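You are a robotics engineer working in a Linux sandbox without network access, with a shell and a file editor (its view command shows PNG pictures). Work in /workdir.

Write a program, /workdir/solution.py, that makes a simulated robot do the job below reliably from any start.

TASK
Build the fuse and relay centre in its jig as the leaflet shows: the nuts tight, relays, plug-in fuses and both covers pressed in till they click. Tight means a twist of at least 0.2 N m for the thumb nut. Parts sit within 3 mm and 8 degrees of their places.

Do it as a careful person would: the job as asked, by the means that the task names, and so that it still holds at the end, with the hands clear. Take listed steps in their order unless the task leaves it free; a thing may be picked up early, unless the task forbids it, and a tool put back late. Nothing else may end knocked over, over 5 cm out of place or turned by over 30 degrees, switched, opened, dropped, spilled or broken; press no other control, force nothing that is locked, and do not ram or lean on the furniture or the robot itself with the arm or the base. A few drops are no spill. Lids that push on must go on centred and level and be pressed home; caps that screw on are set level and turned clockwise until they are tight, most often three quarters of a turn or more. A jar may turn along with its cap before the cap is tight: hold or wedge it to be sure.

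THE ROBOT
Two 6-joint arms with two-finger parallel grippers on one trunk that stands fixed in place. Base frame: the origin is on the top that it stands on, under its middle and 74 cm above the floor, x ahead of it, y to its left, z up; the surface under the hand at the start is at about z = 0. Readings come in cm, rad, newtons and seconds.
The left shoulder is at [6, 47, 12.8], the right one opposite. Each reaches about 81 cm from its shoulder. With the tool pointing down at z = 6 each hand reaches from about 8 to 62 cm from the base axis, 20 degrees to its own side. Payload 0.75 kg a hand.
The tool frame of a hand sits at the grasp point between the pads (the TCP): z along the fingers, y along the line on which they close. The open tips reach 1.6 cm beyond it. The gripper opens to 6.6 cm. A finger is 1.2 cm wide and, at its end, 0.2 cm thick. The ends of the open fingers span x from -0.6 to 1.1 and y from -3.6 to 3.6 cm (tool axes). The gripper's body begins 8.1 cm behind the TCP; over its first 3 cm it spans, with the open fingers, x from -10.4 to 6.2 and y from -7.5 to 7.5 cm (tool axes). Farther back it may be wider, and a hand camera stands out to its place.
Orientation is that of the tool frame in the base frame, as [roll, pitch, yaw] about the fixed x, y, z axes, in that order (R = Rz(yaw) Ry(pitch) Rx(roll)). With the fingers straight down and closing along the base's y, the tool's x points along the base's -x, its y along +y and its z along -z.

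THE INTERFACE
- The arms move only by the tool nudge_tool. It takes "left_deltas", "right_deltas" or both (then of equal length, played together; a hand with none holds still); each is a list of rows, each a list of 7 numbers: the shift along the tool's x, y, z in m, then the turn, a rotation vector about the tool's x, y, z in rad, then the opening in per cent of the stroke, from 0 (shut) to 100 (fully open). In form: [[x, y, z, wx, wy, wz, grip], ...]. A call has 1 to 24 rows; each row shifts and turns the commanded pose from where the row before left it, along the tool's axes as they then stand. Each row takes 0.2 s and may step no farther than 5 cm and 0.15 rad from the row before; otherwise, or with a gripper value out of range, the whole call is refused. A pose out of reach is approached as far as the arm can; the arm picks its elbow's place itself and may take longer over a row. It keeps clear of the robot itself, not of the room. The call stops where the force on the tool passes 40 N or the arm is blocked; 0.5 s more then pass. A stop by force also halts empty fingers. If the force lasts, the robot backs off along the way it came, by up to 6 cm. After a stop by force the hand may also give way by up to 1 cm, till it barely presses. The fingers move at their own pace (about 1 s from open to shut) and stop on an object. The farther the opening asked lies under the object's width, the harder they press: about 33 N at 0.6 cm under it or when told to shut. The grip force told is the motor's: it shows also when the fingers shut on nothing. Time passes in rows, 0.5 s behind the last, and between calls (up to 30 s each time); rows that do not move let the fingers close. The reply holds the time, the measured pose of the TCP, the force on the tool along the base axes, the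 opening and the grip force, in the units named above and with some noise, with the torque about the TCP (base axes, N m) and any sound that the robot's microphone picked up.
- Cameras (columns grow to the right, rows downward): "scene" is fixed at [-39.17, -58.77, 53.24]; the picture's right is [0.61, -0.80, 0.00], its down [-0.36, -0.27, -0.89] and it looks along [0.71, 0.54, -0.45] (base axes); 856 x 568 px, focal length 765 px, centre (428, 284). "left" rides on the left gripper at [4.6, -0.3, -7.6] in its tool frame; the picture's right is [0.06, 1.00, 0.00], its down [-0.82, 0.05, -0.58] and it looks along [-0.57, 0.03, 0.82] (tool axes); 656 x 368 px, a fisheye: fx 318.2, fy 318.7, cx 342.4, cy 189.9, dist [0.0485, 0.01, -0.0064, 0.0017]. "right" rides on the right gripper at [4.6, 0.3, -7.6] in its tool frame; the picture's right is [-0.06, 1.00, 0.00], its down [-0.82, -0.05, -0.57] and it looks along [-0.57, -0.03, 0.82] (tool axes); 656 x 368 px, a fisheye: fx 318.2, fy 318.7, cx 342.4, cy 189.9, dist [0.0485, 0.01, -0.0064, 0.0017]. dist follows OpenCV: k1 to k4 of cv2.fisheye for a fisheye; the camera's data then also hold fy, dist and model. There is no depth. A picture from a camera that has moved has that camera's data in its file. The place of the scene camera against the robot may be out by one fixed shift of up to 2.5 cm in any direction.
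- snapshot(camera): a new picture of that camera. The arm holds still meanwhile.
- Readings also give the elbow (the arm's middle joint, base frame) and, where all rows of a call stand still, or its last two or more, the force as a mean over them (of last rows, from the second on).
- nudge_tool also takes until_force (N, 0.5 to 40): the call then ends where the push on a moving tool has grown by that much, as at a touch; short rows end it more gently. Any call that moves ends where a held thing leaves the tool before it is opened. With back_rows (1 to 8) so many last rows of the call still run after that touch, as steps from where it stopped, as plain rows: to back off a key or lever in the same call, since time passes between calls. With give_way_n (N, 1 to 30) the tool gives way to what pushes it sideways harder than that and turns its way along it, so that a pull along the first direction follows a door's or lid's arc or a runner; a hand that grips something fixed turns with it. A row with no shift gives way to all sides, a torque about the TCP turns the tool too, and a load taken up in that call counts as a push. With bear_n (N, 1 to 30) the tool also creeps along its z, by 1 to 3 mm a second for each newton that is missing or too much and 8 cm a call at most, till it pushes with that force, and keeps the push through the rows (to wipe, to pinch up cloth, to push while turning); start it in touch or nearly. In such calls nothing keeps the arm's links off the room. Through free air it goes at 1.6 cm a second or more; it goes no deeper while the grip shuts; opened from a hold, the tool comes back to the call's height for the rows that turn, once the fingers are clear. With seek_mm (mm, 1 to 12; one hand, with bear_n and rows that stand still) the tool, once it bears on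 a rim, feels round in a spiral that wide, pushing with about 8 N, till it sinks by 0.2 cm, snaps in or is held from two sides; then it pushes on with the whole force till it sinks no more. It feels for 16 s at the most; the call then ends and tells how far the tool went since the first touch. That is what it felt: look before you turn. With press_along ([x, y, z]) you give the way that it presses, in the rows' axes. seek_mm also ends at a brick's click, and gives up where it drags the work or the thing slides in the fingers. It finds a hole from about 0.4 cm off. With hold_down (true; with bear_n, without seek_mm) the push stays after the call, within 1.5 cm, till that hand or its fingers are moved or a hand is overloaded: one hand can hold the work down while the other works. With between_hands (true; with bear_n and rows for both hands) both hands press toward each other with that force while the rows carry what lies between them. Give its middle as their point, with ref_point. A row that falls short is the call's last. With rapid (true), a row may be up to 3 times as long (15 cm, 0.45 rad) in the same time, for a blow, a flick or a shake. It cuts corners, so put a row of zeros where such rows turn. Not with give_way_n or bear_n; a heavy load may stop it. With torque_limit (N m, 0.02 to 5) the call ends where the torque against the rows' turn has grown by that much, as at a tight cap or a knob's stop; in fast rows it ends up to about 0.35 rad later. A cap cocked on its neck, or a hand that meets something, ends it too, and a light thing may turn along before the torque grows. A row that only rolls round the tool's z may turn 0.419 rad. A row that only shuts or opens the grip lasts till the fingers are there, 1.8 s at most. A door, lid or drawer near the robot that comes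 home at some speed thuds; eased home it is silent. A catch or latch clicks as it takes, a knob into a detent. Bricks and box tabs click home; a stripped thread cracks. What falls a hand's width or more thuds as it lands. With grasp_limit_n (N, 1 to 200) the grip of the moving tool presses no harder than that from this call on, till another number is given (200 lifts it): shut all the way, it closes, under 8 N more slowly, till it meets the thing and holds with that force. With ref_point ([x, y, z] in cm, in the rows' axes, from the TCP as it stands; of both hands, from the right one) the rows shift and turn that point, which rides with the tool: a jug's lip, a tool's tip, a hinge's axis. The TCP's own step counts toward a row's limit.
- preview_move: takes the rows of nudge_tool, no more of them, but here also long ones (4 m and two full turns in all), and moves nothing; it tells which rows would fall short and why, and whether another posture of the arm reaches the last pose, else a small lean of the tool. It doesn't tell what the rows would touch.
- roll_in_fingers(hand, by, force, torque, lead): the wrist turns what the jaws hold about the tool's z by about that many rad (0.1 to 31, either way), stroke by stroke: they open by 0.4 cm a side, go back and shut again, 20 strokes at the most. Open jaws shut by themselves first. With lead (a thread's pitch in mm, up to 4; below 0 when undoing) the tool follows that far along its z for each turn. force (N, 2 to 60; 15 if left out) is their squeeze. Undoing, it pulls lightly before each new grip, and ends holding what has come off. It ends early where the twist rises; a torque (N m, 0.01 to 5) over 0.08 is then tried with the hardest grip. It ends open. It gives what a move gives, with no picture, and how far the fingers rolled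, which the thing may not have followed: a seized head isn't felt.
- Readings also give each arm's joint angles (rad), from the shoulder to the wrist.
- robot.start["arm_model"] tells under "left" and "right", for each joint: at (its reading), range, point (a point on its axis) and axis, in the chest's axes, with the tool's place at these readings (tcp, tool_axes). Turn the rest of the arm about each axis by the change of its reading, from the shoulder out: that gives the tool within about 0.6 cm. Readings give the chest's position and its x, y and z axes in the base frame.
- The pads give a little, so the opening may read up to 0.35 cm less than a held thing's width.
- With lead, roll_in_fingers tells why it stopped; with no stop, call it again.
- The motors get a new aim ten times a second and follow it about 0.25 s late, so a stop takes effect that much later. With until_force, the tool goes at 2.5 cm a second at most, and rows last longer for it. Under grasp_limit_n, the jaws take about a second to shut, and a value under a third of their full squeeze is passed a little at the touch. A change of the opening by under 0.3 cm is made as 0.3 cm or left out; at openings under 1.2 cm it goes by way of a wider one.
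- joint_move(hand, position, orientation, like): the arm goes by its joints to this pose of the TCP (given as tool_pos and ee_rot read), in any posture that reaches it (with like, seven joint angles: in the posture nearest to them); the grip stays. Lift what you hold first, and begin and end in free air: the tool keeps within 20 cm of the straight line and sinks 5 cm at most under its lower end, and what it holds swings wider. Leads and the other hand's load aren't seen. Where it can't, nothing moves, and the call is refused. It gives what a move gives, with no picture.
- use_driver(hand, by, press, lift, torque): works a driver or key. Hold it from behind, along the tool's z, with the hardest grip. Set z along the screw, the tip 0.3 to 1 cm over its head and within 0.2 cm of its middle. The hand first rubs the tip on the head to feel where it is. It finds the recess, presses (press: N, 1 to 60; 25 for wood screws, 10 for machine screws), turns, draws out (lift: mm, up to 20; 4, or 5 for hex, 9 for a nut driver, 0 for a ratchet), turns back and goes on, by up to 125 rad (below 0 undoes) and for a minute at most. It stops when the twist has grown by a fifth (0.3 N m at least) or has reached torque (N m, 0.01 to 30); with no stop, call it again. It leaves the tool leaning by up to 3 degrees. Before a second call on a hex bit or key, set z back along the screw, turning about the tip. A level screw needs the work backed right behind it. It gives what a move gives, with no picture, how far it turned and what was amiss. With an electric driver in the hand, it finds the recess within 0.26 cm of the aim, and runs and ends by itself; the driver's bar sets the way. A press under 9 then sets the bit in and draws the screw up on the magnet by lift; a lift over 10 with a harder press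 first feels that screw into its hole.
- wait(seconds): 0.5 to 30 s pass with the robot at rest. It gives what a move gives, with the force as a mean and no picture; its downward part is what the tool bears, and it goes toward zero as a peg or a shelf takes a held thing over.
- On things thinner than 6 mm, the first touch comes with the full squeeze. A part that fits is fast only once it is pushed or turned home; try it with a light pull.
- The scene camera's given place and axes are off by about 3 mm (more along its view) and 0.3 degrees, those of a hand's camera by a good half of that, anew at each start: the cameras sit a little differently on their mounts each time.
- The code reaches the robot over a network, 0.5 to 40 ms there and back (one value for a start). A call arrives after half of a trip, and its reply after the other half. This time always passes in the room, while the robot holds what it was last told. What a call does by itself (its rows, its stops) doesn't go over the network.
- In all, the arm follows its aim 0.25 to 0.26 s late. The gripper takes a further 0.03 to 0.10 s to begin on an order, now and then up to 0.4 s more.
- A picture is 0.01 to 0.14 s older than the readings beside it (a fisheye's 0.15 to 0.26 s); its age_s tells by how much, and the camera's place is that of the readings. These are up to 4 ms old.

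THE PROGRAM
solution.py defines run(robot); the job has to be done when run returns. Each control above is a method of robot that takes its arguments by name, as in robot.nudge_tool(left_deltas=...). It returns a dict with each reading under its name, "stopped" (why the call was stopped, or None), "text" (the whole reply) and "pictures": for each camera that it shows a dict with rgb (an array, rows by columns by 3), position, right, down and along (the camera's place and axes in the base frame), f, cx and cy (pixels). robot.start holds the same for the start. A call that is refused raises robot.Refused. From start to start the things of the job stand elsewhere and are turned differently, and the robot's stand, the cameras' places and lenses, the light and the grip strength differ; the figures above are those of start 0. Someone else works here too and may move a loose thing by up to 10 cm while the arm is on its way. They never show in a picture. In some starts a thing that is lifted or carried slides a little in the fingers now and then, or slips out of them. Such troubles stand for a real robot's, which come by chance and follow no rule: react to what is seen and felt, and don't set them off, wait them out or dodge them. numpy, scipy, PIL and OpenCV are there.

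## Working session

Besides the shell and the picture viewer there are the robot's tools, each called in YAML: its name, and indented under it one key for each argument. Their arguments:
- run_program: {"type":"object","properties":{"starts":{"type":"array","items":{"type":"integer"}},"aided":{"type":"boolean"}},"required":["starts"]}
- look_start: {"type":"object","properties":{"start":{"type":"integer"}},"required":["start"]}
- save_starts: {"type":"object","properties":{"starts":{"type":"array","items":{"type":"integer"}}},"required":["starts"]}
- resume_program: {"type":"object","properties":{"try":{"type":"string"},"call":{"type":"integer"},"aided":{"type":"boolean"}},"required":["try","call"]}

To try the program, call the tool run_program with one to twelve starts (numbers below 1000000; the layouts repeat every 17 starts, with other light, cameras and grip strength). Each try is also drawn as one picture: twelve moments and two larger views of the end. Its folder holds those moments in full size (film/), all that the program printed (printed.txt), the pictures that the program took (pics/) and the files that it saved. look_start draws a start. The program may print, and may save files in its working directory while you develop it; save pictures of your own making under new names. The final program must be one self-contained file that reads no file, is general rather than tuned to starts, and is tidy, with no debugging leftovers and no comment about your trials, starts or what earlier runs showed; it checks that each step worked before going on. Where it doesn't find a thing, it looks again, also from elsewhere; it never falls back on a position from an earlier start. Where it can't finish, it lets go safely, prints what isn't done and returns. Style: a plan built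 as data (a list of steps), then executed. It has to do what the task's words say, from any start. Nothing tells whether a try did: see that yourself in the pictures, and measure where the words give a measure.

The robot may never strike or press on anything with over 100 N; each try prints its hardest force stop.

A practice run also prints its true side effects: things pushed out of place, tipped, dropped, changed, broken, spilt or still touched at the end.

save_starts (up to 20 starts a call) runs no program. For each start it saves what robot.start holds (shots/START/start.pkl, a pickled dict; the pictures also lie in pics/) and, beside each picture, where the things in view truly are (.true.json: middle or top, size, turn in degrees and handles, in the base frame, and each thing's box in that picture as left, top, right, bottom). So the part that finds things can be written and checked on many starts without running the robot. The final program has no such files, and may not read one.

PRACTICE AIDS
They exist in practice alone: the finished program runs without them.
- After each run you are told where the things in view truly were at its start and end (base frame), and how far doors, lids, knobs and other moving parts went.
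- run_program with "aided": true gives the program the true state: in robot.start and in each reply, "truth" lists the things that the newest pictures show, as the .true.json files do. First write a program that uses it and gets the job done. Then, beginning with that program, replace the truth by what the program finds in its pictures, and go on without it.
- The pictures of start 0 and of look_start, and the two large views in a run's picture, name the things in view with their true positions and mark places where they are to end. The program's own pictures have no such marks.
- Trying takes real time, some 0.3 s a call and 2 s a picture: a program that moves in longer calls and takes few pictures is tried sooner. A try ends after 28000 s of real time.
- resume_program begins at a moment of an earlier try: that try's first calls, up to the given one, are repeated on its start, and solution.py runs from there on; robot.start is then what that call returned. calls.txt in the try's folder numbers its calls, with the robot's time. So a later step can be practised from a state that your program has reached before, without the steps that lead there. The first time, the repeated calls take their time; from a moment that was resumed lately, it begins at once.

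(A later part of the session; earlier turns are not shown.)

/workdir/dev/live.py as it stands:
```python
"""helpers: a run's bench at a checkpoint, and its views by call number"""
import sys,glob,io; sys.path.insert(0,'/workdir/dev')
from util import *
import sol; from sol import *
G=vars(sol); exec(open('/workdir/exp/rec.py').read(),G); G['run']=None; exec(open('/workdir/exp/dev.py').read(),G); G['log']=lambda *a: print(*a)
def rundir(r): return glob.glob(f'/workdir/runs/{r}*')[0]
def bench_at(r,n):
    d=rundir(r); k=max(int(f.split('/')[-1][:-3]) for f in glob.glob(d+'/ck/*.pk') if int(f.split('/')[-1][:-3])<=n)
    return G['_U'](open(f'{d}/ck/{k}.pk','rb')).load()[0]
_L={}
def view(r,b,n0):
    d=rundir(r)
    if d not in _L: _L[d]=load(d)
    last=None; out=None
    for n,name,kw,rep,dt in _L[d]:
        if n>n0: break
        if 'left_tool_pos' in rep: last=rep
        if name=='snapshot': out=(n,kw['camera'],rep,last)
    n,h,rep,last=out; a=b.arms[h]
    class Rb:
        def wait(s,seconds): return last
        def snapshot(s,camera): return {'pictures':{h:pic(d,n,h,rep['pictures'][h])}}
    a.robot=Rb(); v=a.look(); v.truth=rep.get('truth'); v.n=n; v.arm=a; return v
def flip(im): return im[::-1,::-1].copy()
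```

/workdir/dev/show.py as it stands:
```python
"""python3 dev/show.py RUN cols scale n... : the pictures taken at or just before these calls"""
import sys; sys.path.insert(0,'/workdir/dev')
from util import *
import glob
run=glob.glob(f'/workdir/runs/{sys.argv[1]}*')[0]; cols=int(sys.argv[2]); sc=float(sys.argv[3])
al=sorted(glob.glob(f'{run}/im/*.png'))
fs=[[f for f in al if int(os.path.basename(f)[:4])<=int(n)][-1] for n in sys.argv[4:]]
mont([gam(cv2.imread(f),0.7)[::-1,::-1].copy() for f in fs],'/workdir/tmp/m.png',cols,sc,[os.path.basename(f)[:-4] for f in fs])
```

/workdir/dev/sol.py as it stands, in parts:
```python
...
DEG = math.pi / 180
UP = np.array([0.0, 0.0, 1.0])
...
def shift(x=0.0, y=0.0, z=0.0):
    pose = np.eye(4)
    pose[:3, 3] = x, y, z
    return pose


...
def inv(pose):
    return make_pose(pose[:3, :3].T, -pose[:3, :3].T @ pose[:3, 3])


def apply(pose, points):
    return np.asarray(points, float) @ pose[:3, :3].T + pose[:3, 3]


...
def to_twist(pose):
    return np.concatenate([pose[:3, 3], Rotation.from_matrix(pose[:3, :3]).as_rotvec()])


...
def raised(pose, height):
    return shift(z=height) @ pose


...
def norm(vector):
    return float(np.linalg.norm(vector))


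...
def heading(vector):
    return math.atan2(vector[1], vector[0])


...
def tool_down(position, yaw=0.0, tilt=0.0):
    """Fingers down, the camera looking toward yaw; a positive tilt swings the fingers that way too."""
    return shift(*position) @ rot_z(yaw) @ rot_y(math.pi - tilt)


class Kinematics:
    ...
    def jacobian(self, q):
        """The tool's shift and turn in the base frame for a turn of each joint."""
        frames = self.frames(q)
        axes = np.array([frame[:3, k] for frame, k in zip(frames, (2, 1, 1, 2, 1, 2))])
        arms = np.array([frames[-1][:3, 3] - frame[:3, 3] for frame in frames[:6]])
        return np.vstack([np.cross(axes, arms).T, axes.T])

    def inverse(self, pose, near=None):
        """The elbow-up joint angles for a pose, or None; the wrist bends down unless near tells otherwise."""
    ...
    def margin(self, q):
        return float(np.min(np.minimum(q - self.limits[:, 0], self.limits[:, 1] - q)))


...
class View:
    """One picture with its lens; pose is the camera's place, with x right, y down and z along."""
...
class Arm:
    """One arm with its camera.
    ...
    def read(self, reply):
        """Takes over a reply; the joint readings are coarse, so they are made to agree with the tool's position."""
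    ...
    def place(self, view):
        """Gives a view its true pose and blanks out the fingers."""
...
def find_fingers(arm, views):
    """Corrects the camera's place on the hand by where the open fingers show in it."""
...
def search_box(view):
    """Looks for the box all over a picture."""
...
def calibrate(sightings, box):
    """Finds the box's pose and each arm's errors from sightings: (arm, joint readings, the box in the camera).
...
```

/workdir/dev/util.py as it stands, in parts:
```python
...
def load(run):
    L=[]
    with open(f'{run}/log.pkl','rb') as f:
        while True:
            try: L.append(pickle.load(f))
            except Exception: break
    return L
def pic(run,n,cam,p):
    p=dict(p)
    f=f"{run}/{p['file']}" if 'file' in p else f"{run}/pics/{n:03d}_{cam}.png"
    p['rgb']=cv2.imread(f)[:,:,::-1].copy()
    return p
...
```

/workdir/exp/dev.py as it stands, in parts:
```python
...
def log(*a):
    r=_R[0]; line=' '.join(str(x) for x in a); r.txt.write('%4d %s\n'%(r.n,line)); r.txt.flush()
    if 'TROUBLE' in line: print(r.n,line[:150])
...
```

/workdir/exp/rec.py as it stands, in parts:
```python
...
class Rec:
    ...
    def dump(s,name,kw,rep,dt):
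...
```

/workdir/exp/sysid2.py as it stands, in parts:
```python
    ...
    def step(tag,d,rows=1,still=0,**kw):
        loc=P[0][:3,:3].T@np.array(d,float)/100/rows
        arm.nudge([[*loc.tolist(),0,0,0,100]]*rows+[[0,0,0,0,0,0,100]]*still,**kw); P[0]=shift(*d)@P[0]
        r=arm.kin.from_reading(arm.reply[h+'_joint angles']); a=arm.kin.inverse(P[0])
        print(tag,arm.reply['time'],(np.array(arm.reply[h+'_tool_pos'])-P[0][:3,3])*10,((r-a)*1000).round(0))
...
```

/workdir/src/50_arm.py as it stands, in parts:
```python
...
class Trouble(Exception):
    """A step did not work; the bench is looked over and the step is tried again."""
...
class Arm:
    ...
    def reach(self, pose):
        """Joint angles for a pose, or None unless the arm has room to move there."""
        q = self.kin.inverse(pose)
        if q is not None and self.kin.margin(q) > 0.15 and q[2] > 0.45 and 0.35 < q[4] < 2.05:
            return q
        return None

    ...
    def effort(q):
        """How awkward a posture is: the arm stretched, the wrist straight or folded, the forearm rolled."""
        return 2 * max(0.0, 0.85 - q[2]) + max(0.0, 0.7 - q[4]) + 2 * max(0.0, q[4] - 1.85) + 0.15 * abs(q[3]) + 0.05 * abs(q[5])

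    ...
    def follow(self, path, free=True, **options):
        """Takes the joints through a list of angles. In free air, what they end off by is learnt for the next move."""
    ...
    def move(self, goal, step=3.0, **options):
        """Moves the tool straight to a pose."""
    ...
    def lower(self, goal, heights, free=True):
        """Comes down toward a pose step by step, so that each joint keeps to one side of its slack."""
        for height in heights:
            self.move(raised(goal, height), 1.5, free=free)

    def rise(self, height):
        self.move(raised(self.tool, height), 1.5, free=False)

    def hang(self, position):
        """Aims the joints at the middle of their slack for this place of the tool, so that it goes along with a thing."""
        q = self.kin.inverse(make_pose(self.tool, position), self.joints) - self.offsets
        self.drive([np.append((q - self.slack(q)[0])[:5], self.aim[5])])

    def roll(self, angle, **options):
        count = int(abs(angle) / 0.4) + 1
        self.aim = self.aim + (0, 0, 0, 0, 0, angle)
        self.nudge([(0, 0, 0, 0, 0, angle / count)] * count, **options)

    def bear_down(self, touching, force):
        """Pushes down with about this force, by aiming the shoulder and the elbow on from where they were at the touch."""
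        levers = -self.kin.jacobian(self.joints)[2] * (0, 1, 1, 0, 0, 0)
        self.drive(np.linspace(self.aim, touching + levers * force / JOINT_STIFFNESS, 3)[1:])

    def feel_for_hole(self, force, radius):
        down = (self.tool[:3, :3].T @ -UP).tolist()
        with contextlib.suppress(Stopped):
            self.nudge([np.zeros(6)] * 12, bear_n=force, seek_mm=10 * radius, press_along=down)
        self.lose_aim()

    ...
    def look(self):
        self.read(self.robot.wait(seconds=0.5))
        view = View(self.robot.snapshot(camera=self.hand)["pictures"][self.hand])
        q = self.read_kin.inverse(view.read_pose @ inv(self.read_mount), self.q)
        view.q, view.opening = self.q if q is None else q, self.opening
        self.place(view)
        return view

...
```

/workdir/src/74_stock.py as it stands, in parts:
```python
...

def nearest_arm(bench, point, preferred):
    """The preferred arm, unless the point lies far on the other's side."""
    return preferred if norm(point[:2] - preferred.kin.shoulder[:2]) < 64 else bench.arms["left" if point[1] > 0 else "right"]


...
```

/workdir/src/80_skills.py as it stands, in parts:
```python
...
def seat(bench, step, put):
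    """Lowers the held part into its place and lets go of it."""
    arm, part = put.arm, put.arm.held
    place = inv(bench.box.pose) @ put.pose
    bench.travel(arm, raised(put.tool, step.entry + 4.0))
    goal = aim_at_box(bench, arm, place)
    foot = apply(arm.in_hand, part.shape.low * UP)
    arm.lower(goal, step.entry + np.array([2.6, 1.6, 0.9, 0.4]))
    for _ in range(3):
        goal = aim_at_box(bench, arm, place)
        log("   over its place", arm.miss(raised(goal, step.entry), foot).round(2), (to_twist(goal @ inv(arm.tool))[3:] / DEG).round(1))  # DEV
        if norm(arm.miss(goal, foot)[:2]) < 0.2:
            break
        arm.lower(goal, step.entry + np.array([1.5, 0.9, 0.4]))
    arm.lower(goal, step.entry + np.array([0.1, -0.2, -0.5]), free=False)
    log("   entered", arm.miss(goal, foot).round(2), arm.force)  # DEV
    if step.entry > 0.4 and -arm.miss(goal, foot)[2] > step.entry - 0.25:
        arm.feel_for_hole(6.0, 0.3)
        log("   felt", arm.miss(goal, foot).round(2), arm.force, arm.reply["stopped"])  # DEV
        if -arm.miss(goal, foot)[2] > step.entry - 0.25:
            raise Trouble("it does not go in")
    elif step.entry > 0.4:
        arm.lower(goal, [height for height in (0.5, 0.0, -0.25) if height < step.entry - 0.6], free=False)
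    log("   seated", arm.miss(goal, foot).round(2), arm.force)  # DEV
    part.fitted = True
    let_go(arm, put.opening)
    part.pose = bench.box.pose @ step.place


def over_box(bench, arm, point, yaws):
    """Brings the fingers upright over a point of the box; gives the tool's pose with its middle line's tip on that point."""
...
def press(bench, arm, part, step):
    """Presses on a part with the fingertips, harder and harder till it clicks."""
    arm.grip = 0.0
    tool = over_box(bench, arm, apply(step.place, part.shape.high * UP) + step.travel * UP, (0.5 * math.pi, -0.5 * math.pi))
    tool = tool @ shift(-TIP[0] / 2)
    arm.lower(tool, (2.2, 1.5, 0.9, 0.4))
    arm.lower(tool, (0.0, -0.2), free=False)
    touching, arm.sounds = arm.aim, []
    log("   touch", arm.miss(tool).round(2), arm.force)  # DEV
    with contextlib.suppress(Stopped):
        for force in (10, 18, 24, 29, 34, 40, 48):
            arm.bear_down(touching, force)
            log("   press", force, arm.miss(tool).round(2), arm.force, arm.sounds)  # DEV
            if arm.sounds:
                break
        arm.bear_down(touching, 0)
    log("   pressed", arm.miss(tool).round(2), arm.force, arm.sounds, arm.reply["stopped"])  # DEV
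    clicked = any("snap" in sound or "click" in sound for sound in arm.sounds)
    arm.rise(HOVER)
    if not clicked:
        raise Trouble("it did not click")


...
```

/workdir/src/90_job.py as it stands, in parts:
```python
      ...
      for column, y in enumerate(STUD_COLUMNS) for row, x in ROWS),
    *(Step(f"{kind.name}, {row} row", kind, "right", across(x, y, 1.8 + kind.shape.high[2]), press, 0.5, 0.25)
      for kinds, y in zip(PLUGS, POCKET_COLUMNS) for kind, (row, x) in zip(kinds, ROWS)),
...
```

```bash
cd /workdir; export OMP_NUM_THREADS=1 OPENBLAS_NUM_THREADS=1; cat > tmp/cal3.py <<'EOF'
import sys; sys.path.insert(0,'/workdir/dev')
from live import *
import pickle
out={}
for d in sorted(glob.glob('/workdir/runs/02[45]_*'))[int(sys.argv[1])::2]:
    L=load(d); st=L[0][3]
    class Rb: start=st
    st['pictures']={h:pic(d,0,h,st['pictures'][h]) for h in ('left','right')}
    A={h:Arm(Rb,h) for h in ('left','right')}
    last=None;V={'left':[],'right':[]}
    for n,name,kw,rep,dt in L:
        if n>51: break
        if 'left_tool_pos' in rep and name!='snapshot': last=rep
        if name=='snapshot' and n>0:
            h=kw['camera']; a=A[h]; a.read(last); v=View(pic(d,n,h,rep['pictures'][h])); v.q=a.q; v.opening=a.opening; V[h].append(v)
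            v.qc=a.read_kin.inverse(v.read_pose@inv(a.read_mount),a.q)
    S=[];S2=[]
    for h,a in A.items():
        find_fingers(a,V[h][:7])
        for v in V[h][:7]:
            a.place(v); f=search_box(v)
            if f.score>.55 and f.seen>150: S.append((a,v.q,inv(v.pose)@f.pose)); S2.append((a,v.qc,inv(v.pose)@f.pose)); box=f.pose
    out[d]=([(a.hand,q,s) for a,q,s in S],{h:a.finger_mount for h,a in A.items()},box)
    r2=calibrate(S2,box)[1]; b,r=calibrate(S,box)
    print(d[-7:],len(S),'cam %.3f joints %.3f'%(r2,r),[ ((a.mount-a.finger_mount)[:3,3].round(2),(a.read_kin.shoulder-a.kin.shoulder)[2].round(2)) for a in A.values()],flush=True)
pickle.dump(out,open(f'/workdir/data/sight{sys.argv[1]}.pkl','wb'))
EOF
python3 tmp/cal3.py 0 > tmp/c0.txt & python3 tmp/cal3.py 1 > tmp/c1.txt; wait; cat tmp/c0.txt tmp/c1.txt
```

```text
start18 14 cam 0.359 joints 0.365 [(array([-0.  ,  0.03,  0.04]), np.float64(0.15)), (array([ 0.04, -0.01,  0.01]), np.float64(0.14))]
start20 14 cam 0.429 joints 0.497 [(array([-0.01,  0.02,  0.05]), np.float64(0.23)), (array([0.01, 0.  , 0.01]), np.float64(0.26))]
start22 14 cam 0.547 joints 0.491 [(array([0.02, 0.06, 0.01]), np.float64(0.25)), (array([ 0.  , -0.01,  0.01]), np.float64(0.25))]
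start24 12 cam 0.612 joints 0.631 [(array([-0.02,  0.04,  0.01]), np.float64(0.19)), (array([ 0.04,  0.03, -0.  ]), np.float64(0.22))]
start27 14 cam 0.490 joints 0.399 [(array([-0.01,  0.03,  0.04]), np.float64(0.31)), (array([0.01, 0.01, 0.03]), np.float64(0.22))]
start29 14 cam 0.569 joints 0.524 [(array([-0.01,  0.05,  0.05]), np.float64(0.21)), (array([-0.  ,  0.03,  0.03]), np.float64(0.2))]
start19 14 cam 0.678 joints 0.587 [(array([0.02, 0.07, 0.01]), np.float64(0.18)), (array([ 0.01,  0.01, -0.01]), np.float64(0.23))]
start21 13 cam 0.484 joints 0.501 [(array([-0.02,  0.01,  0.05]), np.float64(0.23)), (array([ 0.05,  0.  , -0.  ]), np.float64(0.12))]
start23 14 cam 0.474 joints 0.482 [(array([-0.04,  0.03,  0.05]), np.float64(0.15)), (array([ 0.04,  0.  , -0.01]), np.float64(0.22))]
start26 14 cam 0.546 joints 0.544 [(array([ 0.  ,  0.01, -0.  ]), np.float64(0.15)), (array([-0.01, -0.01,  0.04]), np.float64(0.25))]
start28 14 cam 0.455 joints 0.466 [(array([ 0.01, -0.01,  0.03]), np.float64(0.19)), (array([ 0.04, -0.  , -0.01]), np.float64(0.19))]
start30 13 cam 0.441 joints 0.393 [(array([0.02, 0.02, 0.03]), np.float64(0.19)), (array([0.04, 0.  , 0.02]), np.float64(0.2))]
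```

```bash
cd /workdir; grep -E "over its|entered|seated|measure|felt|at grip" runs/027_start0/log.txt | cut -c1-150 | head -60; cat runs/029_start0/log.txt | cut -c1-150 | head -50
```

```text
 125    at grip [ 0.    0.04 -0.13] [0.7 0.1 3.3]
 136    over its place [ 0.14  0.01 -0.43] [ 0.  -0.   0.1]
 139    entered [ 0.01  0.06 -1.19] [ 0.7 -3.4  2.9]
 142    seated [ 0.08  0.08 -0.  ] [ 0.6 -1.5 11.5]
 147    measure busbar [-0.04 -0.08 -0.06] angle 0.2 score 0.64 seen 178
 192    at grip [-0.03 -0.04 -0.04] [ 0.4 -1.7  2.5]
 203    over its place [ 0.09 -0.08 -0.33] [-0.5  0.1  0.2]
 206    entered [-0.04  0.13 -1.03] [ 3.4 -6.7 -0.1]
 209    seated [-0.06  0.09 -0.14] [ 0.7 -1.2 10.5]
 214    measure 150 A strip fuse [ 0.06 -0.01  0.12] angle 1.3 score 0.68 seen 89
 233    at grip [-0.02  0.06 -0.14] [ 1.8 -1.2  2.1]
 244    over its place [ 0.12  0.04 -0.22] [0.1 0.  0.3]
 247    entered [-0.01  0.09 -0.83] [ 0.1 -0.3  3. ]
 250    seated [-0.    0.15 -0.08] [ 2.  -1.6 14.8]
 255    measure 100 A strip fuse [ 0.05 -0.1   0.05] angle 1.0 score 0.70 seen 84
 271    at grip [ 0.02 -0.03  0.03] [-0.2 -1.3  3.2]
 282    over its place [ 0.03 -0.06 -0.28] [-1.  -0.2  0.4]
 285    entered [-0.17  0.03 -0.74] [ 2.4 -1.3 16.7]
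 286    felt [ 0.03  0.1  -0.04] [-1.9  2.9 -0.8] stopped in row 12 (left hand): it sank and bears again, or is held from two sides; the commanded pos
 286    seated [ 0.03  0.1  -0.04] [-1.9  2.9 -0.8]
 291    measure thumb nut 1, far row [-0.01 -0.13  0.8 ] angle 0.9 score 0.85 seen 61
 335    stop 8 [0.23 0.1  0.63] [-2.5  3.5  0. ] [-0.19 -0.06 -0.29] stopped in row 6 (left hand): the torque grew by the amount asked; the commanded 
 356    at grip [-0.07  0.   -0.11] [ 0.3 -0.2  2.4]
 367    over its place [-0.06  0.14 -0.39] [-0.1  0.3  0.1]
 370    entered [-0.16  0.02 -0.55] [-0.9 -0.5 14.3]
 371    felt [0.1  0.15 0.12] [-2.2  2.7  0.1] stopped in row 12 (left hand): it sank and bears again, or is held from two sides; the commanded pose i
 371    seated [0.1  0.15 0.12] [-2.2  2.7  0.1]
 376    measure thumb nut 1, near row [-0.   -0.09  0.66] angle 0.8 score 0.86 seen 61
 425    measure thumb nut 1, near row [ 0.02 -0.11  0.11] angle 0.9 score 0.87 seen 60
 436    stop 0 [-0.02  0.19  0.04] [-0.7  3.   0.2] [ 0.15 -0.14 -0.09] stopped in row 7 (left hand): the torque grew by the amount asked; the command
 463    at grip [ 0.07  0.01 -0.  ] [0.5 0.2 2.4]
 474    over its place [ 0.02  0.09 -0.35] [0.  0.  0.3]
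 477    entered [ 0.    0.03 -0.05] [-1.9 -0.2  2.4]
 478    seated [0.03 0.07 0.03] [ 0.6 -4.2 12. ]
 483    measure thumb nut 2, far row [ 0.01 -0.06  0.6 ] angle 0.6 score 0.86 seen 61
 531    measure thumb nut 2, far row [-0.   -0.07  0.03] angle 0.4 score 0.89 seen 60
 542    stop 0 [0.06 0.21 0.25] [-0.9  0.   0.9] [ 0.07  0.08 -0.33] stopped in row 6 (left hand): the torque grew by the amount asked; the commanded 
 564    at grip [-0.01  0.06  0.03] [ 1.  -1.1  2.4]
 575    over its place [ 0.06 -0.02 -0.37] [-0.4  0.8  0.2]
 578    entered [ 0.    0.05 -0.07] [-1.9 -0.3  5. ]
 579    seated [-0.01  0.05 -0.07] [-3.4  5.2  0.7]
 584    measure thumb nut 2, near row [ 0.01 -0.06  0.71] angle 0.3 score 0.86 seen 61
 627    stop 8 [0.05 0.14 0.77] [-0.9  1.2 -1. ] [-0.24  0.04 -0.25] stopped in row 6 (left hand): the torque grew by the amount asked; the commanded 
 652    at grip [-0.17 -0.02 -0.09] [-0.2  0.9  2.3]
 635 resumed /workdir/runs/027_start0/ck/635.pk
 636 CKPT power relay, far row t=857 cpu=1 real=1
 644   examine power relay 2 [ 18.06 -14.07   1.26] up [-1.    0.    0.02] score 0.63 doubt 0.69 odd 0.00
 644   move True right cost 1.78 tilts 44 45 width 2.78 [33.8  2.5  5.2]
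 647    last look 0.74 (was 0.63) seen 80 [ 0.09 -0.07  0.05]
 653    at grip [-0.09 -0.12 -0.11] [-0.4 -6.7  1.3]
 654    shut 2.68 2.78 [-0.12 -0.27 -0.08]
 657    in hand 0.79 seen 56 [ 0.091 -0.048 -0.222 -0.002 -0.007 -0.005]
 660    in hand 0.58 seen 57 [ 0.01  -0.036  0.013 -0.001 -0.037 -0.005]
 660    box 0.62 seen 217 [ 0.089 -0.038 -0.011 -0.004 -0.    -0.002]
 666    in hand 0.54 seen 57 [-0.053 -0.004  0.09   0.    -0.004  0.   ]
 666    box 0.51 seen 174 [ 0.083 -0.056  0.012 -0.006 -0.006 -0.003]
 666    over its place [-0.08  0.   -0.17] [ 0.1 -0.5  0. ]
 669    entered [-0.05 -0.01  0.06] [ 0.2 -0.3  7.8]
 669    seated [-0.05 -0.01  0.06] [ 0.2 -0.3  7.8]
 674    box 0.59 seen 310 [ 0.085 -0.02   0.022 -0.003  0.003 -0.001]
 674    measure power relay, far row [-0.13 -0.1   1.12] angle 0.8 score 0.61 seen 64
 677    box 0.59 seen 310 [ 0.085 -0.02   0.022 -0.003  0.003 -0.001]
 677    box 0.74 seen 481 [ 0.132  0.038  0.028 -0.001  0.004 -0.002]
 677    measure power relay, far row [-0.03  0.01  0.11] angle 0.6 score 0.47 seen 110
 680    box 0.69 seen 158 [ 0.174  0.067  0.096 -0.002 -0.002 -0.005]
 686    touch [-0.07 -0.14  0.23] [ 8.8 16.1  2.5]
 687    press 10 [ 0.01 -0.    0.34] [ 9.1 15.8  6.8] []
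 688    press 18 [0.11 0.06 0.34] [-3.5 -7.4 -1.2] []
 689    press 24 [0.2  0.13 0.36] [ -5.5 -11.2   2. ] []
 690    press 29 [0.21 0.14 0.37] [ 2.   1.9 10.7] []
 691    press 34 [0.21 0.13 0.37] [-0.6 -0.1 14.7] []
 692    press 40 [0.21 0.12 0.37] [-4.5 -8.6 15. ] []
 693    press 48 [0.21 0.14 0.36] [-3.8 -9.2 18.8] []
 694    pressed [ 0.05 -0.12  0.17] [-2.4 -5.5 -2.4] [] None
 695   TROUBLE power relay, far row it did not click
 696   TROUBLE power relay, far row the arm cannot go straight there
 697   TROUBLE power relay, far row the arm cannot go straight there
 698   TROUBLE power relay, far row the arm cannot go straight there
 699   TROUBLE power relay, far row the arm cannot go straight there
 700   TROUBLE power relay, far row the arm cannot go straight there
 701   TROUBLE power relay, far row the arm cannot go straight there
 702   TROUBLE power relay, far row the arm cannot go straight there
 703   TROUBLE power relay, far row the arm cannot go straight there
 704   TROUBLE power relay, far row the arm cannot go straight there
 705 CKPT end t=937 cpu=5 real=114
```

```bash
cd /workdir; export OMP_NUM_THREADS=1 OPENBLAS_NUM_THREADS=1; python3 - <<'EOF'
import sys; sys.path.insert(0,'/workdir/dev')
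from live import *
import pickle
for k in (0,1):
    for d,(S,fm,box) in pickle.load(open(f'data/sight{k}.pkl','rb')).items():
        L=load(d); st=L[0][3]
        sh={h:np.array(st['arm_model'][h]['point'][1])+st['chest position'] for h in ('left','right')}
        P=apply(box,[(2.6,y,0) for y in (11.2,8.6,6.1,0.24,-3.97,-7.08,-12.28)])
        print(d[-7:],box[:2,3].round(1),'%.0f'%(heading(box[:,0])/DEG),sh['left'].round(1),'L',np.linalg.norm(P[:,:2]-sh['left'][:2],axis=1).round(0),'R',np.linalg.norm(P[:,:2]-sh['right'][:2],axis=1).round(0))
class Rb: start=st
st['pictures']={h:pic(d,0,h,st['pictures'][h]) for h in ('left','right')}
a=Arm(Rb,'left'); print(vars(a.kin))
for r in (50,52,54,56,57,58,59): print(r,a.kin.inverse(tool_down((6+r,47,6.0+1.5))),a.kin.inverse(tool_down((6+r,47,6.0+4.5))))
EOF
```

```text
start18 [30.6 -7.2] 1 [ 6.  47.  12.8] L [51. 53. 55. 60. 64. 67. 72.] R [58. 55. 53. 48. 45. 43. 39.]
start20 [30.7  3. ] -1 [ 6.  47.  12.8] L [43. 45. 47. 52. 55. 58. 62.] R [67. 65. 62. 57. 53. 51. 46.]
start22 [30.6  2.9] 4 [ 6.  47.  12.8] L [42. 44. 46. 51. 55. 58. 63.] R [67. 64. 62. 57. 54. 51. 47.]
start24 [30.4 -6.5] -2 [ 6.  47.  12.8] L [51. 53. 55. 60. 64. 66. 71.] R [58. 56. 54. 49. 45. 43. 39.]
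start27 [30.  -2.7] -1 [ 6.  47.  12.8] L [47. 49. 51. 56. 60. 63. 67.] R [62. 59. 57. 52. 48. 46. 42.]
start29 [30.4  2.9] 1 [ 6.  47.  12.8] L [42. 44. 46. 51. 55. 58. 63.] R [67. 64. 62. 57. 53. 51. 47.]
start19 [29.9  2.5] -0 [ 6.  47.  12.8] L [43. 45. 47. 52. 55. 58. 63.] R [66. 64. 62. 56. 53. 50. 46.]
start21 [29.8 -8.2] 2 [ 6.  47.  12.8] L [51. 53. 55. 61. 65. 68. 72.] R [56. 54. 52. 47. 44. 42. 38.]
start23 [30.3 -6.8] -1 [ 6.  47.  12.8] L [51. 53. 55. 60. 64. 67. 71.] R [58. 56. 54. 49. 45. 43. 39.]
start26 [31.  3.] 1 [ 6.  47.  12.8] L [43. 45. 47. 52. 55. 58. 63.] R [67. 65. 62. 57. 54. 51. 47.]
start28 [30.2 -7.1] -2 [ 6.  47.  12.8] L [51. 53. 55. 60. 64. 67. 72.] R [58. 55. 53. 48. 45. 42. 38.]
start30 [30.7 -7.9] 3 [ 6.  47.  12.8] L [51. 53. 56. 61. 65. 68. 73.] R [57. 55. 53. 48. 45. 42. 39.]
{'shoulder': array([ 6.01, 47.01, 12.8 ]), 'upper': 30.59219017984819, 'bend': 0.19603096669717035, 'fore': 29.99734821613404, 'hand': 19.97136450020378, 'mirror': -1.0, 'limits': array([[-3.054,  3.054],
       [-1.815,  1.222],
       [ 0.035,  3.107],
       [-3.054,  3.054],
       [-1.833,  2.199],
       [-3.054,  3.054]])}
50 [-0.     0.559  1.268  0.     1.315 -0.   ] [-0.     0.535  1.206  0.     1.4   -0.   ]
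52 [-0.     0.635  1.136  0.     1.371 -0.   ] [-0.     0.615  1.069  0.     1.457 -0.   ]
54 [-0.     0.72   0.984  0.     1.438 -0.   ] [-0.     0.707  0.906  0.     1.528 -0.   ]
56 [-0.     0.821  0.796  0.     1.524 -0.   ] [-0.     0.822  0.695  0.     1.624 -0.   ]
57 [-0.     0.885  0.677  0.     1.58  -0.   ] [-0.     0.901  0.546  0.     1.695 -0.   ]
58 [-0.     0.969  0.516  0.     1.657 -0.   ] None
59 None None
```

```bash
cd /workdir; cp -r src old/src_2345; python3 - <<'EOF'
import re
def sub(f,a,b,n=1):
    s=open(f).read(); assert s.count(a)>=1,(f,a); open(f,'w').write(s.replace(a,b,n))
f='src/50_arm.py'
sub(f,'''        q = self.read_kin.inverse(view.read_pose @ inv(self.read_mount), self.q)
        view.q, view.opening = self.q if q is None else q, self.opening
''','''        view.q, view.opening = self.q, self.opening
''')
sub(f,"q[2] > 0.45 and","q[2] > 0.55 and")
sub(f,"return 2 * max(0.0, 0.85 - q[2])","return 3 * max(0.0, 0.9 - q[2])")
sub(f,'''    def rise(self, height):
        self.move(raised(self.tool, height), 1.5, free=False)
''','''    def rise(self, height):
        """Goes straight up or down, or by the shoulder alone where the arm is too far stretched for that."""
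        q = self.kin.inverse(raised(self.tool, height), self.joints)
        if q is None or q[2] < 0.4 or self.kin.margin(q) < 0.03 or abs(q[4]) < 0.2:
            self.follow([self.joints + (0, height / self.kin.jacobian(self.joints)[2, 1], 0, 0, 0, 0)], free=False)
        else:
            self.move(raised(self.tool, height), 1.5, free=False)

    def trim(self, goal, point):
        """Takes out what a point of the tool is off sideways by the wrist, which moves more finely than the arm."""
        for _ in range(4):
            miss, turns = self.miss(goal, point)[:2], self.kin.jacobian(self.joints)[:, 3:5]
            if norm(miss) < 0.035:
                break
            shifts = turns[:3] + np.cross(turns[3:].T, self.tool[:3, :3] @ point).T
            self.follow([self.joints + (0, 0, 0, *np.linalg.lstsq(shifts[:2], miss, rcond=0.3)[0], 0)])
''')
f='src/80_skills.py'
sub(f,'''    arm.lower(goal, step.entry + np.array([0.1, -0.2, -0.5]), free=False)
    log("   entered", arm.miss(goal, foot).round(2), arm.force)  # DEV
    if step.entry > 0.4 and -arm.miss(goal, foot)[2] > step.entry - 0.25:
        arm.feel_for_hole(6.0, 0.3)
        log("   felt", arm.miss(goal, foot).round(2), arm.force, arm.reply["stopped"])  # DEV
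        if -arm.miss(goal, foot)[2] > step.entry - 0.25:
            raise Trouble("it does not go in")
    elif step.entry > 0.4:
        arm.lower(goal, [height for height in (0.5, 0.0, -0.25) if height < step.entry - 0.6], free=False)
''','''    arm.lower(goal, [step.entry + 0.15])
    arm.trim(goal, foot)
    log("   trimmed", arm.miss(raised(goal, step.entry), foot).round(2), (to_twist(goal @ inv(arm.tool))[3:] / DEG).round(1))  # DEV
    goal = shift(*arm.miss(goal, foot) * UP) @ arm.tool
    arm.lower(goal, step.entry + np.array([-0.1, -0.35, -0.6]), free=False)
    log("   entered", arm.miss(goal, foot).round(2), arm.force)  # DEV
    if -arm.miss(goal, foot)[2] > step.entry - 0.2:
        arm.feel_for_hole(6.0, 0.3)
        log("   felt", arm.miss(goal, foot).round(2), arm.force, arm.reply["stopped"])  # DEV
        if -arm.miss(goal, foot)[2] > step.entry - 0.15:
            raise Trouble("it does not go in")
    else:
        arm.lower(goal, [height for height in (0.5, 0.0, -0.25) if height < step.entry - 0.7], free=False)
''')
sub(f,'''    arm.grip = 0.0
    tool = over_box(''','''    arm = nearest_arm(bench, part.core, arm, 54)
    arm.grip = 0.0
    tool = over_box(''')
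sub(f,'''        for force in (10, 18, 24, 29, 34, 40, 48):
            arm.bear_down(touching, force)''','''        for force in (10, 17, 23, 28, 32, 36, 40, 44, 49, 55):
            arm.bear_down(touching, force)''')
f='src/74_stock.py'
sub(f,'''def nearest_arm(bench, point, preferred):
    """The preferred arm, unless the point lies far on the other's side."""
    return preferred if norm(point[:2] - preferred.kin.shoulder[:2]) < 64 else''','''def nearest_arm(bench, point, preferred, reach=64):
    """The preferred arm, unless the point lies far on the other's side."""
    return preferred if norm(point[:2] - preferred.kin.shoulder[:2]) < reach else''')
sub('src/90_job.py',"press, 0.5, 0.25)","press, 0.5, 0.32)")
EOF
cat > exp/skip.py <<'EOF'
SKIP=['busbar','strip','nut']
EOF
python3 dev/build.py exp/rec.py exp/dev.py exp/skip.py; cat tmp/smoke.py; export OMP_NUM_THREADS=1 OPENBLAS_NUM_THREADS=1; timeout 200 python3 tmp/smoke.py 027_start0 635 2>&1 | tail -8
```

```text
2300 lines
import sys,os,runpy; sys.path.insert(0,'/workdir/dev')
from util import *
run,n=sys.argv[1],int(sys.argv[2])
rep=[l[3] for l in load('/workdir/runs/'+run) if l[0]==n and 'time' in l[3]][0]
os.makedirs('/workdir/tmp/sm',exist_ok=True); os.chdir('/workdir/tmp/sm')
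class R:
    start=rep
    class Refused(Exception): pass
    def __getattr__(s,name):
        def f(**kw): print(name); sys.exit()
        return f
runpy.run_path('/workdir/solution.py')['run'](R())
wait
END t=856 calls=635 cpu=0 real=0
```

run_program:
  starts: [0]
  aided: true

```text
start 0: the program ran to its end; ended at 603 s after 394 calls; force stops 0; side effects: none; picture: runs/030_start0/film.png
truly, at the start (base frame, cm): copper busbar middle [37.4, 42.6, 2.0], turned -53.0 degrees; strip fuse middle [18.1, 18.9, 0.7], turned -57.0 degrees; strip fuse middle [43.0, 19.3, 0.7], turned 100.0 degrees; power relay middle [40.2, -13.2, 1.5], turned 21.0 degrees; power relay middle [17.6, -14.7, 1.3], turned -61.0 degrees; micro relay middle [20.9, -5.7, 0.8], turned -111.0 degrees; micro relay middle [9.3, -3.5, 0.8], turned 91.0 degrees; plug-in fuse middle [44.0, -12.0, 0.5], turned 33.0 degrees; plug-in fuse middle [42.6, 6.3, 0.5], turned 58.0 degrees; plug-in fuse middle [40.8, 0.0, 0.5], turned -20.0 degrees; plug-in fuse middle [15.9, -5.3, 0.5], turned -105.0 degrees; plug-in fuse middle [4.8, -21.7, 0.5], turned -119.0 degrees; plug-in fuse middle [35.1, -18.1, 0.5], turned -27.0 degrees; thumb nut middle [41.4, 31.9, 1.9], turned 162.0 degrees; thumb nut middle [33.9, 48.7, 1.1], turned -123.0 degrees; thumb nut middle [9.7, 25.7, 1.1], turned -129.0 degrees
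truly, at the end (base frame, cm): copper busbar middle [37.4, 42.6, 2.0], turned -53.0 degrees; strip fuse middle [18.1, 18.9, 0.7], turned -57.0 degrees; strip fuse middle [43.0, 19.3, 0.7], turned 100.0 degrees; power relay middle [27.8, 3.3, 3.7], turned -90.0 degrees; power relay middle [33.0, 3.2, 3.7], turned -90.0 degrees; micro relay middle [20.9, -5.7, 0.8], turned -111.0 degrees; micro relay middle [37.7, -46.0, 0.8], turned 150.0 degrees; plug-in fuse middle [44.0, -12.0, 0.5], turned 33.0 degrees; plug-in fuse middle [42.6, 6.3, 0.5], turned 58.0 degrees; plug-in fuse middle [40.8, 0.0, 0.5], turned -20.0 degrees; plug-in fuse middle [15.9, -5.3, 0.5], turned -105.0 degrees; plug-in fuse middle [4.8, -21.7, 0.5], turned -119.0 degrees; plug-in fuse middle [35.1, -18.1, 0.5], turned -27.0 degrees; thumb nut middle [41.4, 31.9, 1.9], turned 162.0 degrees; thumb nut middle [33.9, 48.7, 1.1], turned -123.0 degrees; thumb nut middle [9.7, 25.7, 1.1], turned -129.0 degrees
290   TROUBLE micro relay, far row it is no longer where it was
301   TROUBLE micro relay, far row it is no longer where it was
312   TROUBLE micro relay, far row it is no longer where it was
323   TROUBLE micro relay, far row it is no longer where it was
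334   TROUBLE micro relay, far row it is no longer where it was
345   TROUBLE micro relay, far row it is no longer where it was
356   TROUBLE micro relay, far row it is no longer where it was
367   TROUBLE micro relay, far row it is no longer where it was
378   TROUBLE micro relay, far row it is no longer where it was
389   TROUBLE micro relay, far row it is no longer where it was
Stopped at micro relay, far row: it is no longer where it was. Not done: busbar; 150 A strip fuse; 100 A strip fuse; thumb nut 1, far row; thumb nut 1, near row; thumb nut 2, far row; thumb nut 2, near row; micro relay, far row; micro relay, near row; 20 A fuse, far row; 30 A fuse, near row; 40 A fuse, far row; 20 A fuse, near row; 30 A fuse, far row; 60 A fuse, near row; stud cover; socket cover
END t=603 calls=394 cpu=69 real=693
```

```bash
cd /workdir; export OMP_NUM_THREADS=1; grep -v stock runs/030_start0/log.txt | cut -c1-150 | head -110; python3 dev/show.py 030 3 0.8 270 275 280 285 288 290
```

```text
 110 CKPT power relay, far row t=190 cpu=38 real=208
 118   examine power relay 2 [ 17.99 -14.     1.21] up [-1.  0.  0.] score 0.61 doubt 0.72 odd 0.00
 121   examine power relay 3 [ 17.97 -14.02   1.27] up [-1.    0.01 -0.  ] score 0.57 doubt 0.75 odd 0.00
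 121   move True right cost 1.92 tilts 45 45 width 2.78 [33.7  2.4  5.2]
 125    last look 0.72 (was 0.57) seen 80 [0.   0.   0.04]
 131    at grip [ 0.11 -0.02  0.07] [0.3 1.3 2.5]
 132    shut 2.68 2.78 [0.13 0.04 0.2 ]
 135    in hand 0.80 seen 53 [-0.03  -0.004 -0.008 -0.001 -0.002  0.001]
 138    in hand 0.53 seen 53 [-0.042 -0.028  0.041 -0.002 -0.001  0.   ]
 138    box 0.56 seen 280 [ 0.101 -0.052 -0.026 -0.002 -0.005  0.002]
 144    in hand 0.62 seen 54 [ 0.052  0.003 -0.02  -0.001 -0.023  0.001]
 144    box 0.47 seen 227 [ 0.085 -0.05  -0.018 -0.004 -0.008  0.001]
 144    over its place [ 0.02  0.04 -0.35] [ 1.2 -0.4  0.3]
 146    trimmed [ 0.02  0.01 -0.03] [ 0.1  0.1 -0. ]
 149    entered [-0.08 -0.07 -0.2 ] [-3.6 -5.7  7.6]
 150    felt [ 0.02 -0.15  0.07] [5.  8.1 6. ] None
 150    seated [ 0.02 -0.15  0.07] [5.  8.1 6. ]
 155    box 0.57 seen 375 [ 0.034 -0.071 -0.041 -0.004 -0.003  0.002]
 155    measure power relay, far row [ 0.05 -0.08  0.61] angle 3.4 score 0.51 seen 63
 160    box 0.71 seen 183 [ 0.062 -0.034  0.027  0.002  0.     0.004]
 166    touch [ 0.07  0.03 -0.05] [ 2.  -4.1 13.9]
 167    press 10 [ 0.07 -0.01 -0.04] [ 1.6 -3.1 18.4] []
 168    press 17 [ 0.09 -0.02 -0.02] [ 1.6 -2.4 21. ] []
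 169    press 23 [ 0.23 -0.    0.31] [-0.5 -0.2 20.2] []
 170    press 28 [0.28 0.01 0.38] [ 0.  -1.2 26.5] ['heard: snap']
 171    pressed [0.29 0.03 0.39] [-3.5  5.3  2.3] ['heard: snap'] None
 173 CKPT power relay, near row t=290 cpu=44 real=333
 180   examine power relay 2 [ 40.02 -13.16   5.39] up [-0.23 -0.09  0.97] score 0.22 doubt 0.97 odd 1.26
 183   examine power relay 3 [ 40.39 -13.23   1.67] up [-0.89  0.    0.45] score 0.60 doubt 0.74 odd 0.00
 183   move True right cost 1.77 tilts 25 38 width 2.78 [28.5  2.5  5.3]
 187    last look 0.72 (was 0.60) seen 77 [ 0.02 -0.03  0.  ]
 193    at grip [-0.07  0.16  0.02] [-0.1 -0.2  2.5]
 194    shut 2.68 2.78 [-0.07  0.15  0.06]
 197    in hand 0.77 seen 49 [-0.028 -0.     0.065 -0.002 -0.051  0.006]
 200    in hand 0.59 seen 49 [-0.148 -0.024  0.12  -0.001  0.008 -0.001]
 200    box 0.60 seen 277 [ 0.023 -0.068 -0.003 -0.001  0.004  0.001]
 206    in hand 0.72 seen 49 [ 0.029  0.001 -0.02  -0.     0.002 -0.001]
 206    box 0.47 seen 216 [ 0.008 -0.055  0.006 -0.002  0.003 -0.   ]
 206    over its place [-0.04 -0.01 -0.32] [-0.1 -0.1 -0.1]
 208    trimmed [-0.01 -0.03 -0.04] [-0.2  0.1 -0.1]
 211    entered [-0.01 -0.07 -0.23] [-0.2 -5.1  9.4]
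 212    felt [-0.01 -0.22  0.05] [ 4.5 -6.5 11.9] None
 212    seated [-0.01 -0.22  0.05] [ 4.5 -6.5 11.9]
 217    box 0.57 seen 314 [ 0.006  0.073 -0.01  -0.006  0.003  0.001]
 217    measure power relay, near row [-0.16  0.01  0.27] angle 3.2 score 0.49 seen 55
 222    box 0.73 seen 178 [ 0.052  0.007 -0.04   0.     0.003  0.001]
 228    touch [-0.14 -0.02 -0.16] [ 0.7 -1.1 12.8]
 229    press 10 [-0.19 -0.08 -0.09] [ 1.8 -1.9 17.5] []
 230    press 17 [-0.23 -0.13 -0.06] [ 2.5 -3.7 24.6] []
 231    press 23 [-0.23 -0.14 -0.05] [ 1.5 -3.3 25.9] []
 232    press 28 [-0.16 -0.23  0.19] [ 3.  -5.1 22.8] []
 233    press 32 [-0.11 -0.21  0.29] [ 2.7 -3.7 28. ] ['heard: snap']
 234    pressed [-0.1  -0.2   0.29] [-2.4  7.6  1.4] ['heard: snap'] None
 236 CKPT micro relay, far row t=387 cpu=52 real=464
 244   examine micro relay 2 [10.07 -3.75  0.84] up [-0.99  0.01  0.12] score 0.52 doubt 0.56 odd 0.00
 244   drag micro relay [-0.3 -2.   0. ]
 247    last look 0.63 (was 0.52) seen 89 [ 0.02 -0.03  0.01]
 253    at grip [ 0.08  0.04 -0.09] [ 1.7  3.2 15.2]
 254    bears [ 0.08  0.04 -0.54] [ 0.4  1.1 20.5]
 255    dragged [-0.35 -0.32 -0.75] [1.3 6.5 6.6]
 262   examine micro relay 2 [10.06 -3.82  0.77] up [-1.    0.    0.05] score 0.52 doubt 0.54 odd 0.00
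 262   move False right cost 2.51 tilts 27 30 width 2.2 [ 39.1 -46.6   2.3]
 265    last look 0.54 (was 0.52) seen 66 [-0.03 -0.03  0.01]
 271    at grip [ 0.07 -0.07  0.11] [-0.6  1.8  4. ]
 272    shut 2.08 2.2 [ 0.03 -0.01  0.25]
 275    in hand 0.40 seen 39 [-0.024  0.012 -0.003  0.    -0.005  0.   ]
 278    in hand 0.46 seen 39 [ 0.001  0.001  0.018  0.    -0.008  0.001]
 282    put down [-0.01 -0.04 -0.05] [-6.4 -0.3  1.9]
 287    lies 0.48
 287   move True right cost 1.61 tilts 51 38 width 2.2 [33.7 -1.8  5.4]
 290    last look 0.19 (was 0.48) seen 53 [-0.03  0.07  0.  ]
 290   TROUBLE micro relay, far row it is no longer where it was
 298   examine micro relay 2 [ 38.49 -46.2    0.77] up [-1.    0.    0.02] score 0.50 doubt 0.36 odd 0.00
 298   move True right cost 1.61 tilts 51 38 width 2.2 [33.7 -1.8  5.4]
 301    last look 0.25 (was 0.50) seen 53 [-0.03  0.07  0.  ]
 301   TROUBLE micro relay, far row it is no longer where it was
 309   examine micro relay 2 [ 38.47 -46.17   0.78] up [-1.    0.01  0.05] score 0.50 doubt 0.43 odd 0.00
 309   move True right cost 1.49 tilts 49 38 width 2.2 [33.7 -1.7  5.3]
 312    last look 0.19 (was 0.50) seen 53 [ 0.05 -0.    0.  ]
 312   TROUBLE micro relay, far row it is no longer where it was
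 320   examine micro relay 2 [ 38.47 -46.2    0.79] up [-1.   -0.    0.02] score 0.52 doubt 0.38 odd 0.00
 320   move True right cost 1.60 tilts 51 38 width 2.2 [33.7 -1.8  5.4]
 323    last look 0.20 (was 0.52) seen 53 [ 0.01  0.01 -0.02]
 323   TROUBLE micro relay, far row it is no longer where it was
 331   examine micro relay 2 [ 38.48 -46.22   0.8 ] up [-1.   -0.    0.02] score 0.50 doubt 0.41 odd 0.00
 331   move True right cost 1.61 tilts 51 38 width 2.2 [33.7 -1.8  5.4]
 334    last look 0.26 (was 0.50) seen 53 [0.02 0.04 0.01]
 334   TROUBLE micro relay, far row it is no longer where it was
 342   examine micro relay 2 [ 38.5  -46.19   0.76] up [-1.    0.    0.02] score 0.51 doubt 0.39 odd 0.00
 342   move True right cost 1.60 tilts 51 38 width 2.2 [33.7 -1.8  5.4]
 345    last look 0.18 (was 0.51) seen 53 [-0.03  0.04 -0.02]
 345   TROUBLE micro relay, far row it is no longer where it was
 353   examine micro relay 2 [ 38.48 -46.2    0.81] up [-1.   -0.    0.06] score 0.51 doubt 0.40 odd 0.00
 353   move True right cost 1.47 tilts 49 38 width 2.2 [33.7 -1.7  5.3]
 356    last look 0.26 (was 0.51) seen 54 [ 0.09 -0.02 -0.01]
 356   TROUBLE micro relay, far row it is no longer where it was
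 364   examine micro relay 2 [ 38.49 -46.2    0.78] up [-1.   -0.    0.02] score 0.52 doubt 0.36 odd 0.00
 364   move True right cost 1.60 tilts 51 38 width 2.2 [33.7 -1.8  5.4]
 367    last look 0.22 (was 0.52) seen 53 [ 0.03  0.   -0.  ]
 367   TROUBLE micro relay, far row it is no longer where it was
 375   examine micro relay 2 [ 38.48 -46.21   0.8 ] up [-1.    0.    0.02] score 0.55 doubt 0.35 odd 0.00
 375   move True right cost 1.61 tilts 51 38 width 2.2 [33.7 -1.8  5.4]
 378    last look 0.22 (was 0.55) seen 53 [ 0.08  0.07 -0.01]
 378   TROUBLE micro relay, far row it is no longer where it was
 386   examine micro relay 2 [ 38.49 -46.21   0.78] up [-1.    0.01  0.02] score 0.53 doubt 0.38 odd 0.00
 386   move True right cost 1.62 tilts 51 38 width 2.2 [33.7 -1.8  5.4]
 389    last look 0.21 (was 0.53) seen 53 [0.01 0.05 0.  ]
 389   TROUBLE micro relay, far row it is no longer where it was
 390 CKPT end t=596 cpu=69 real=687
```

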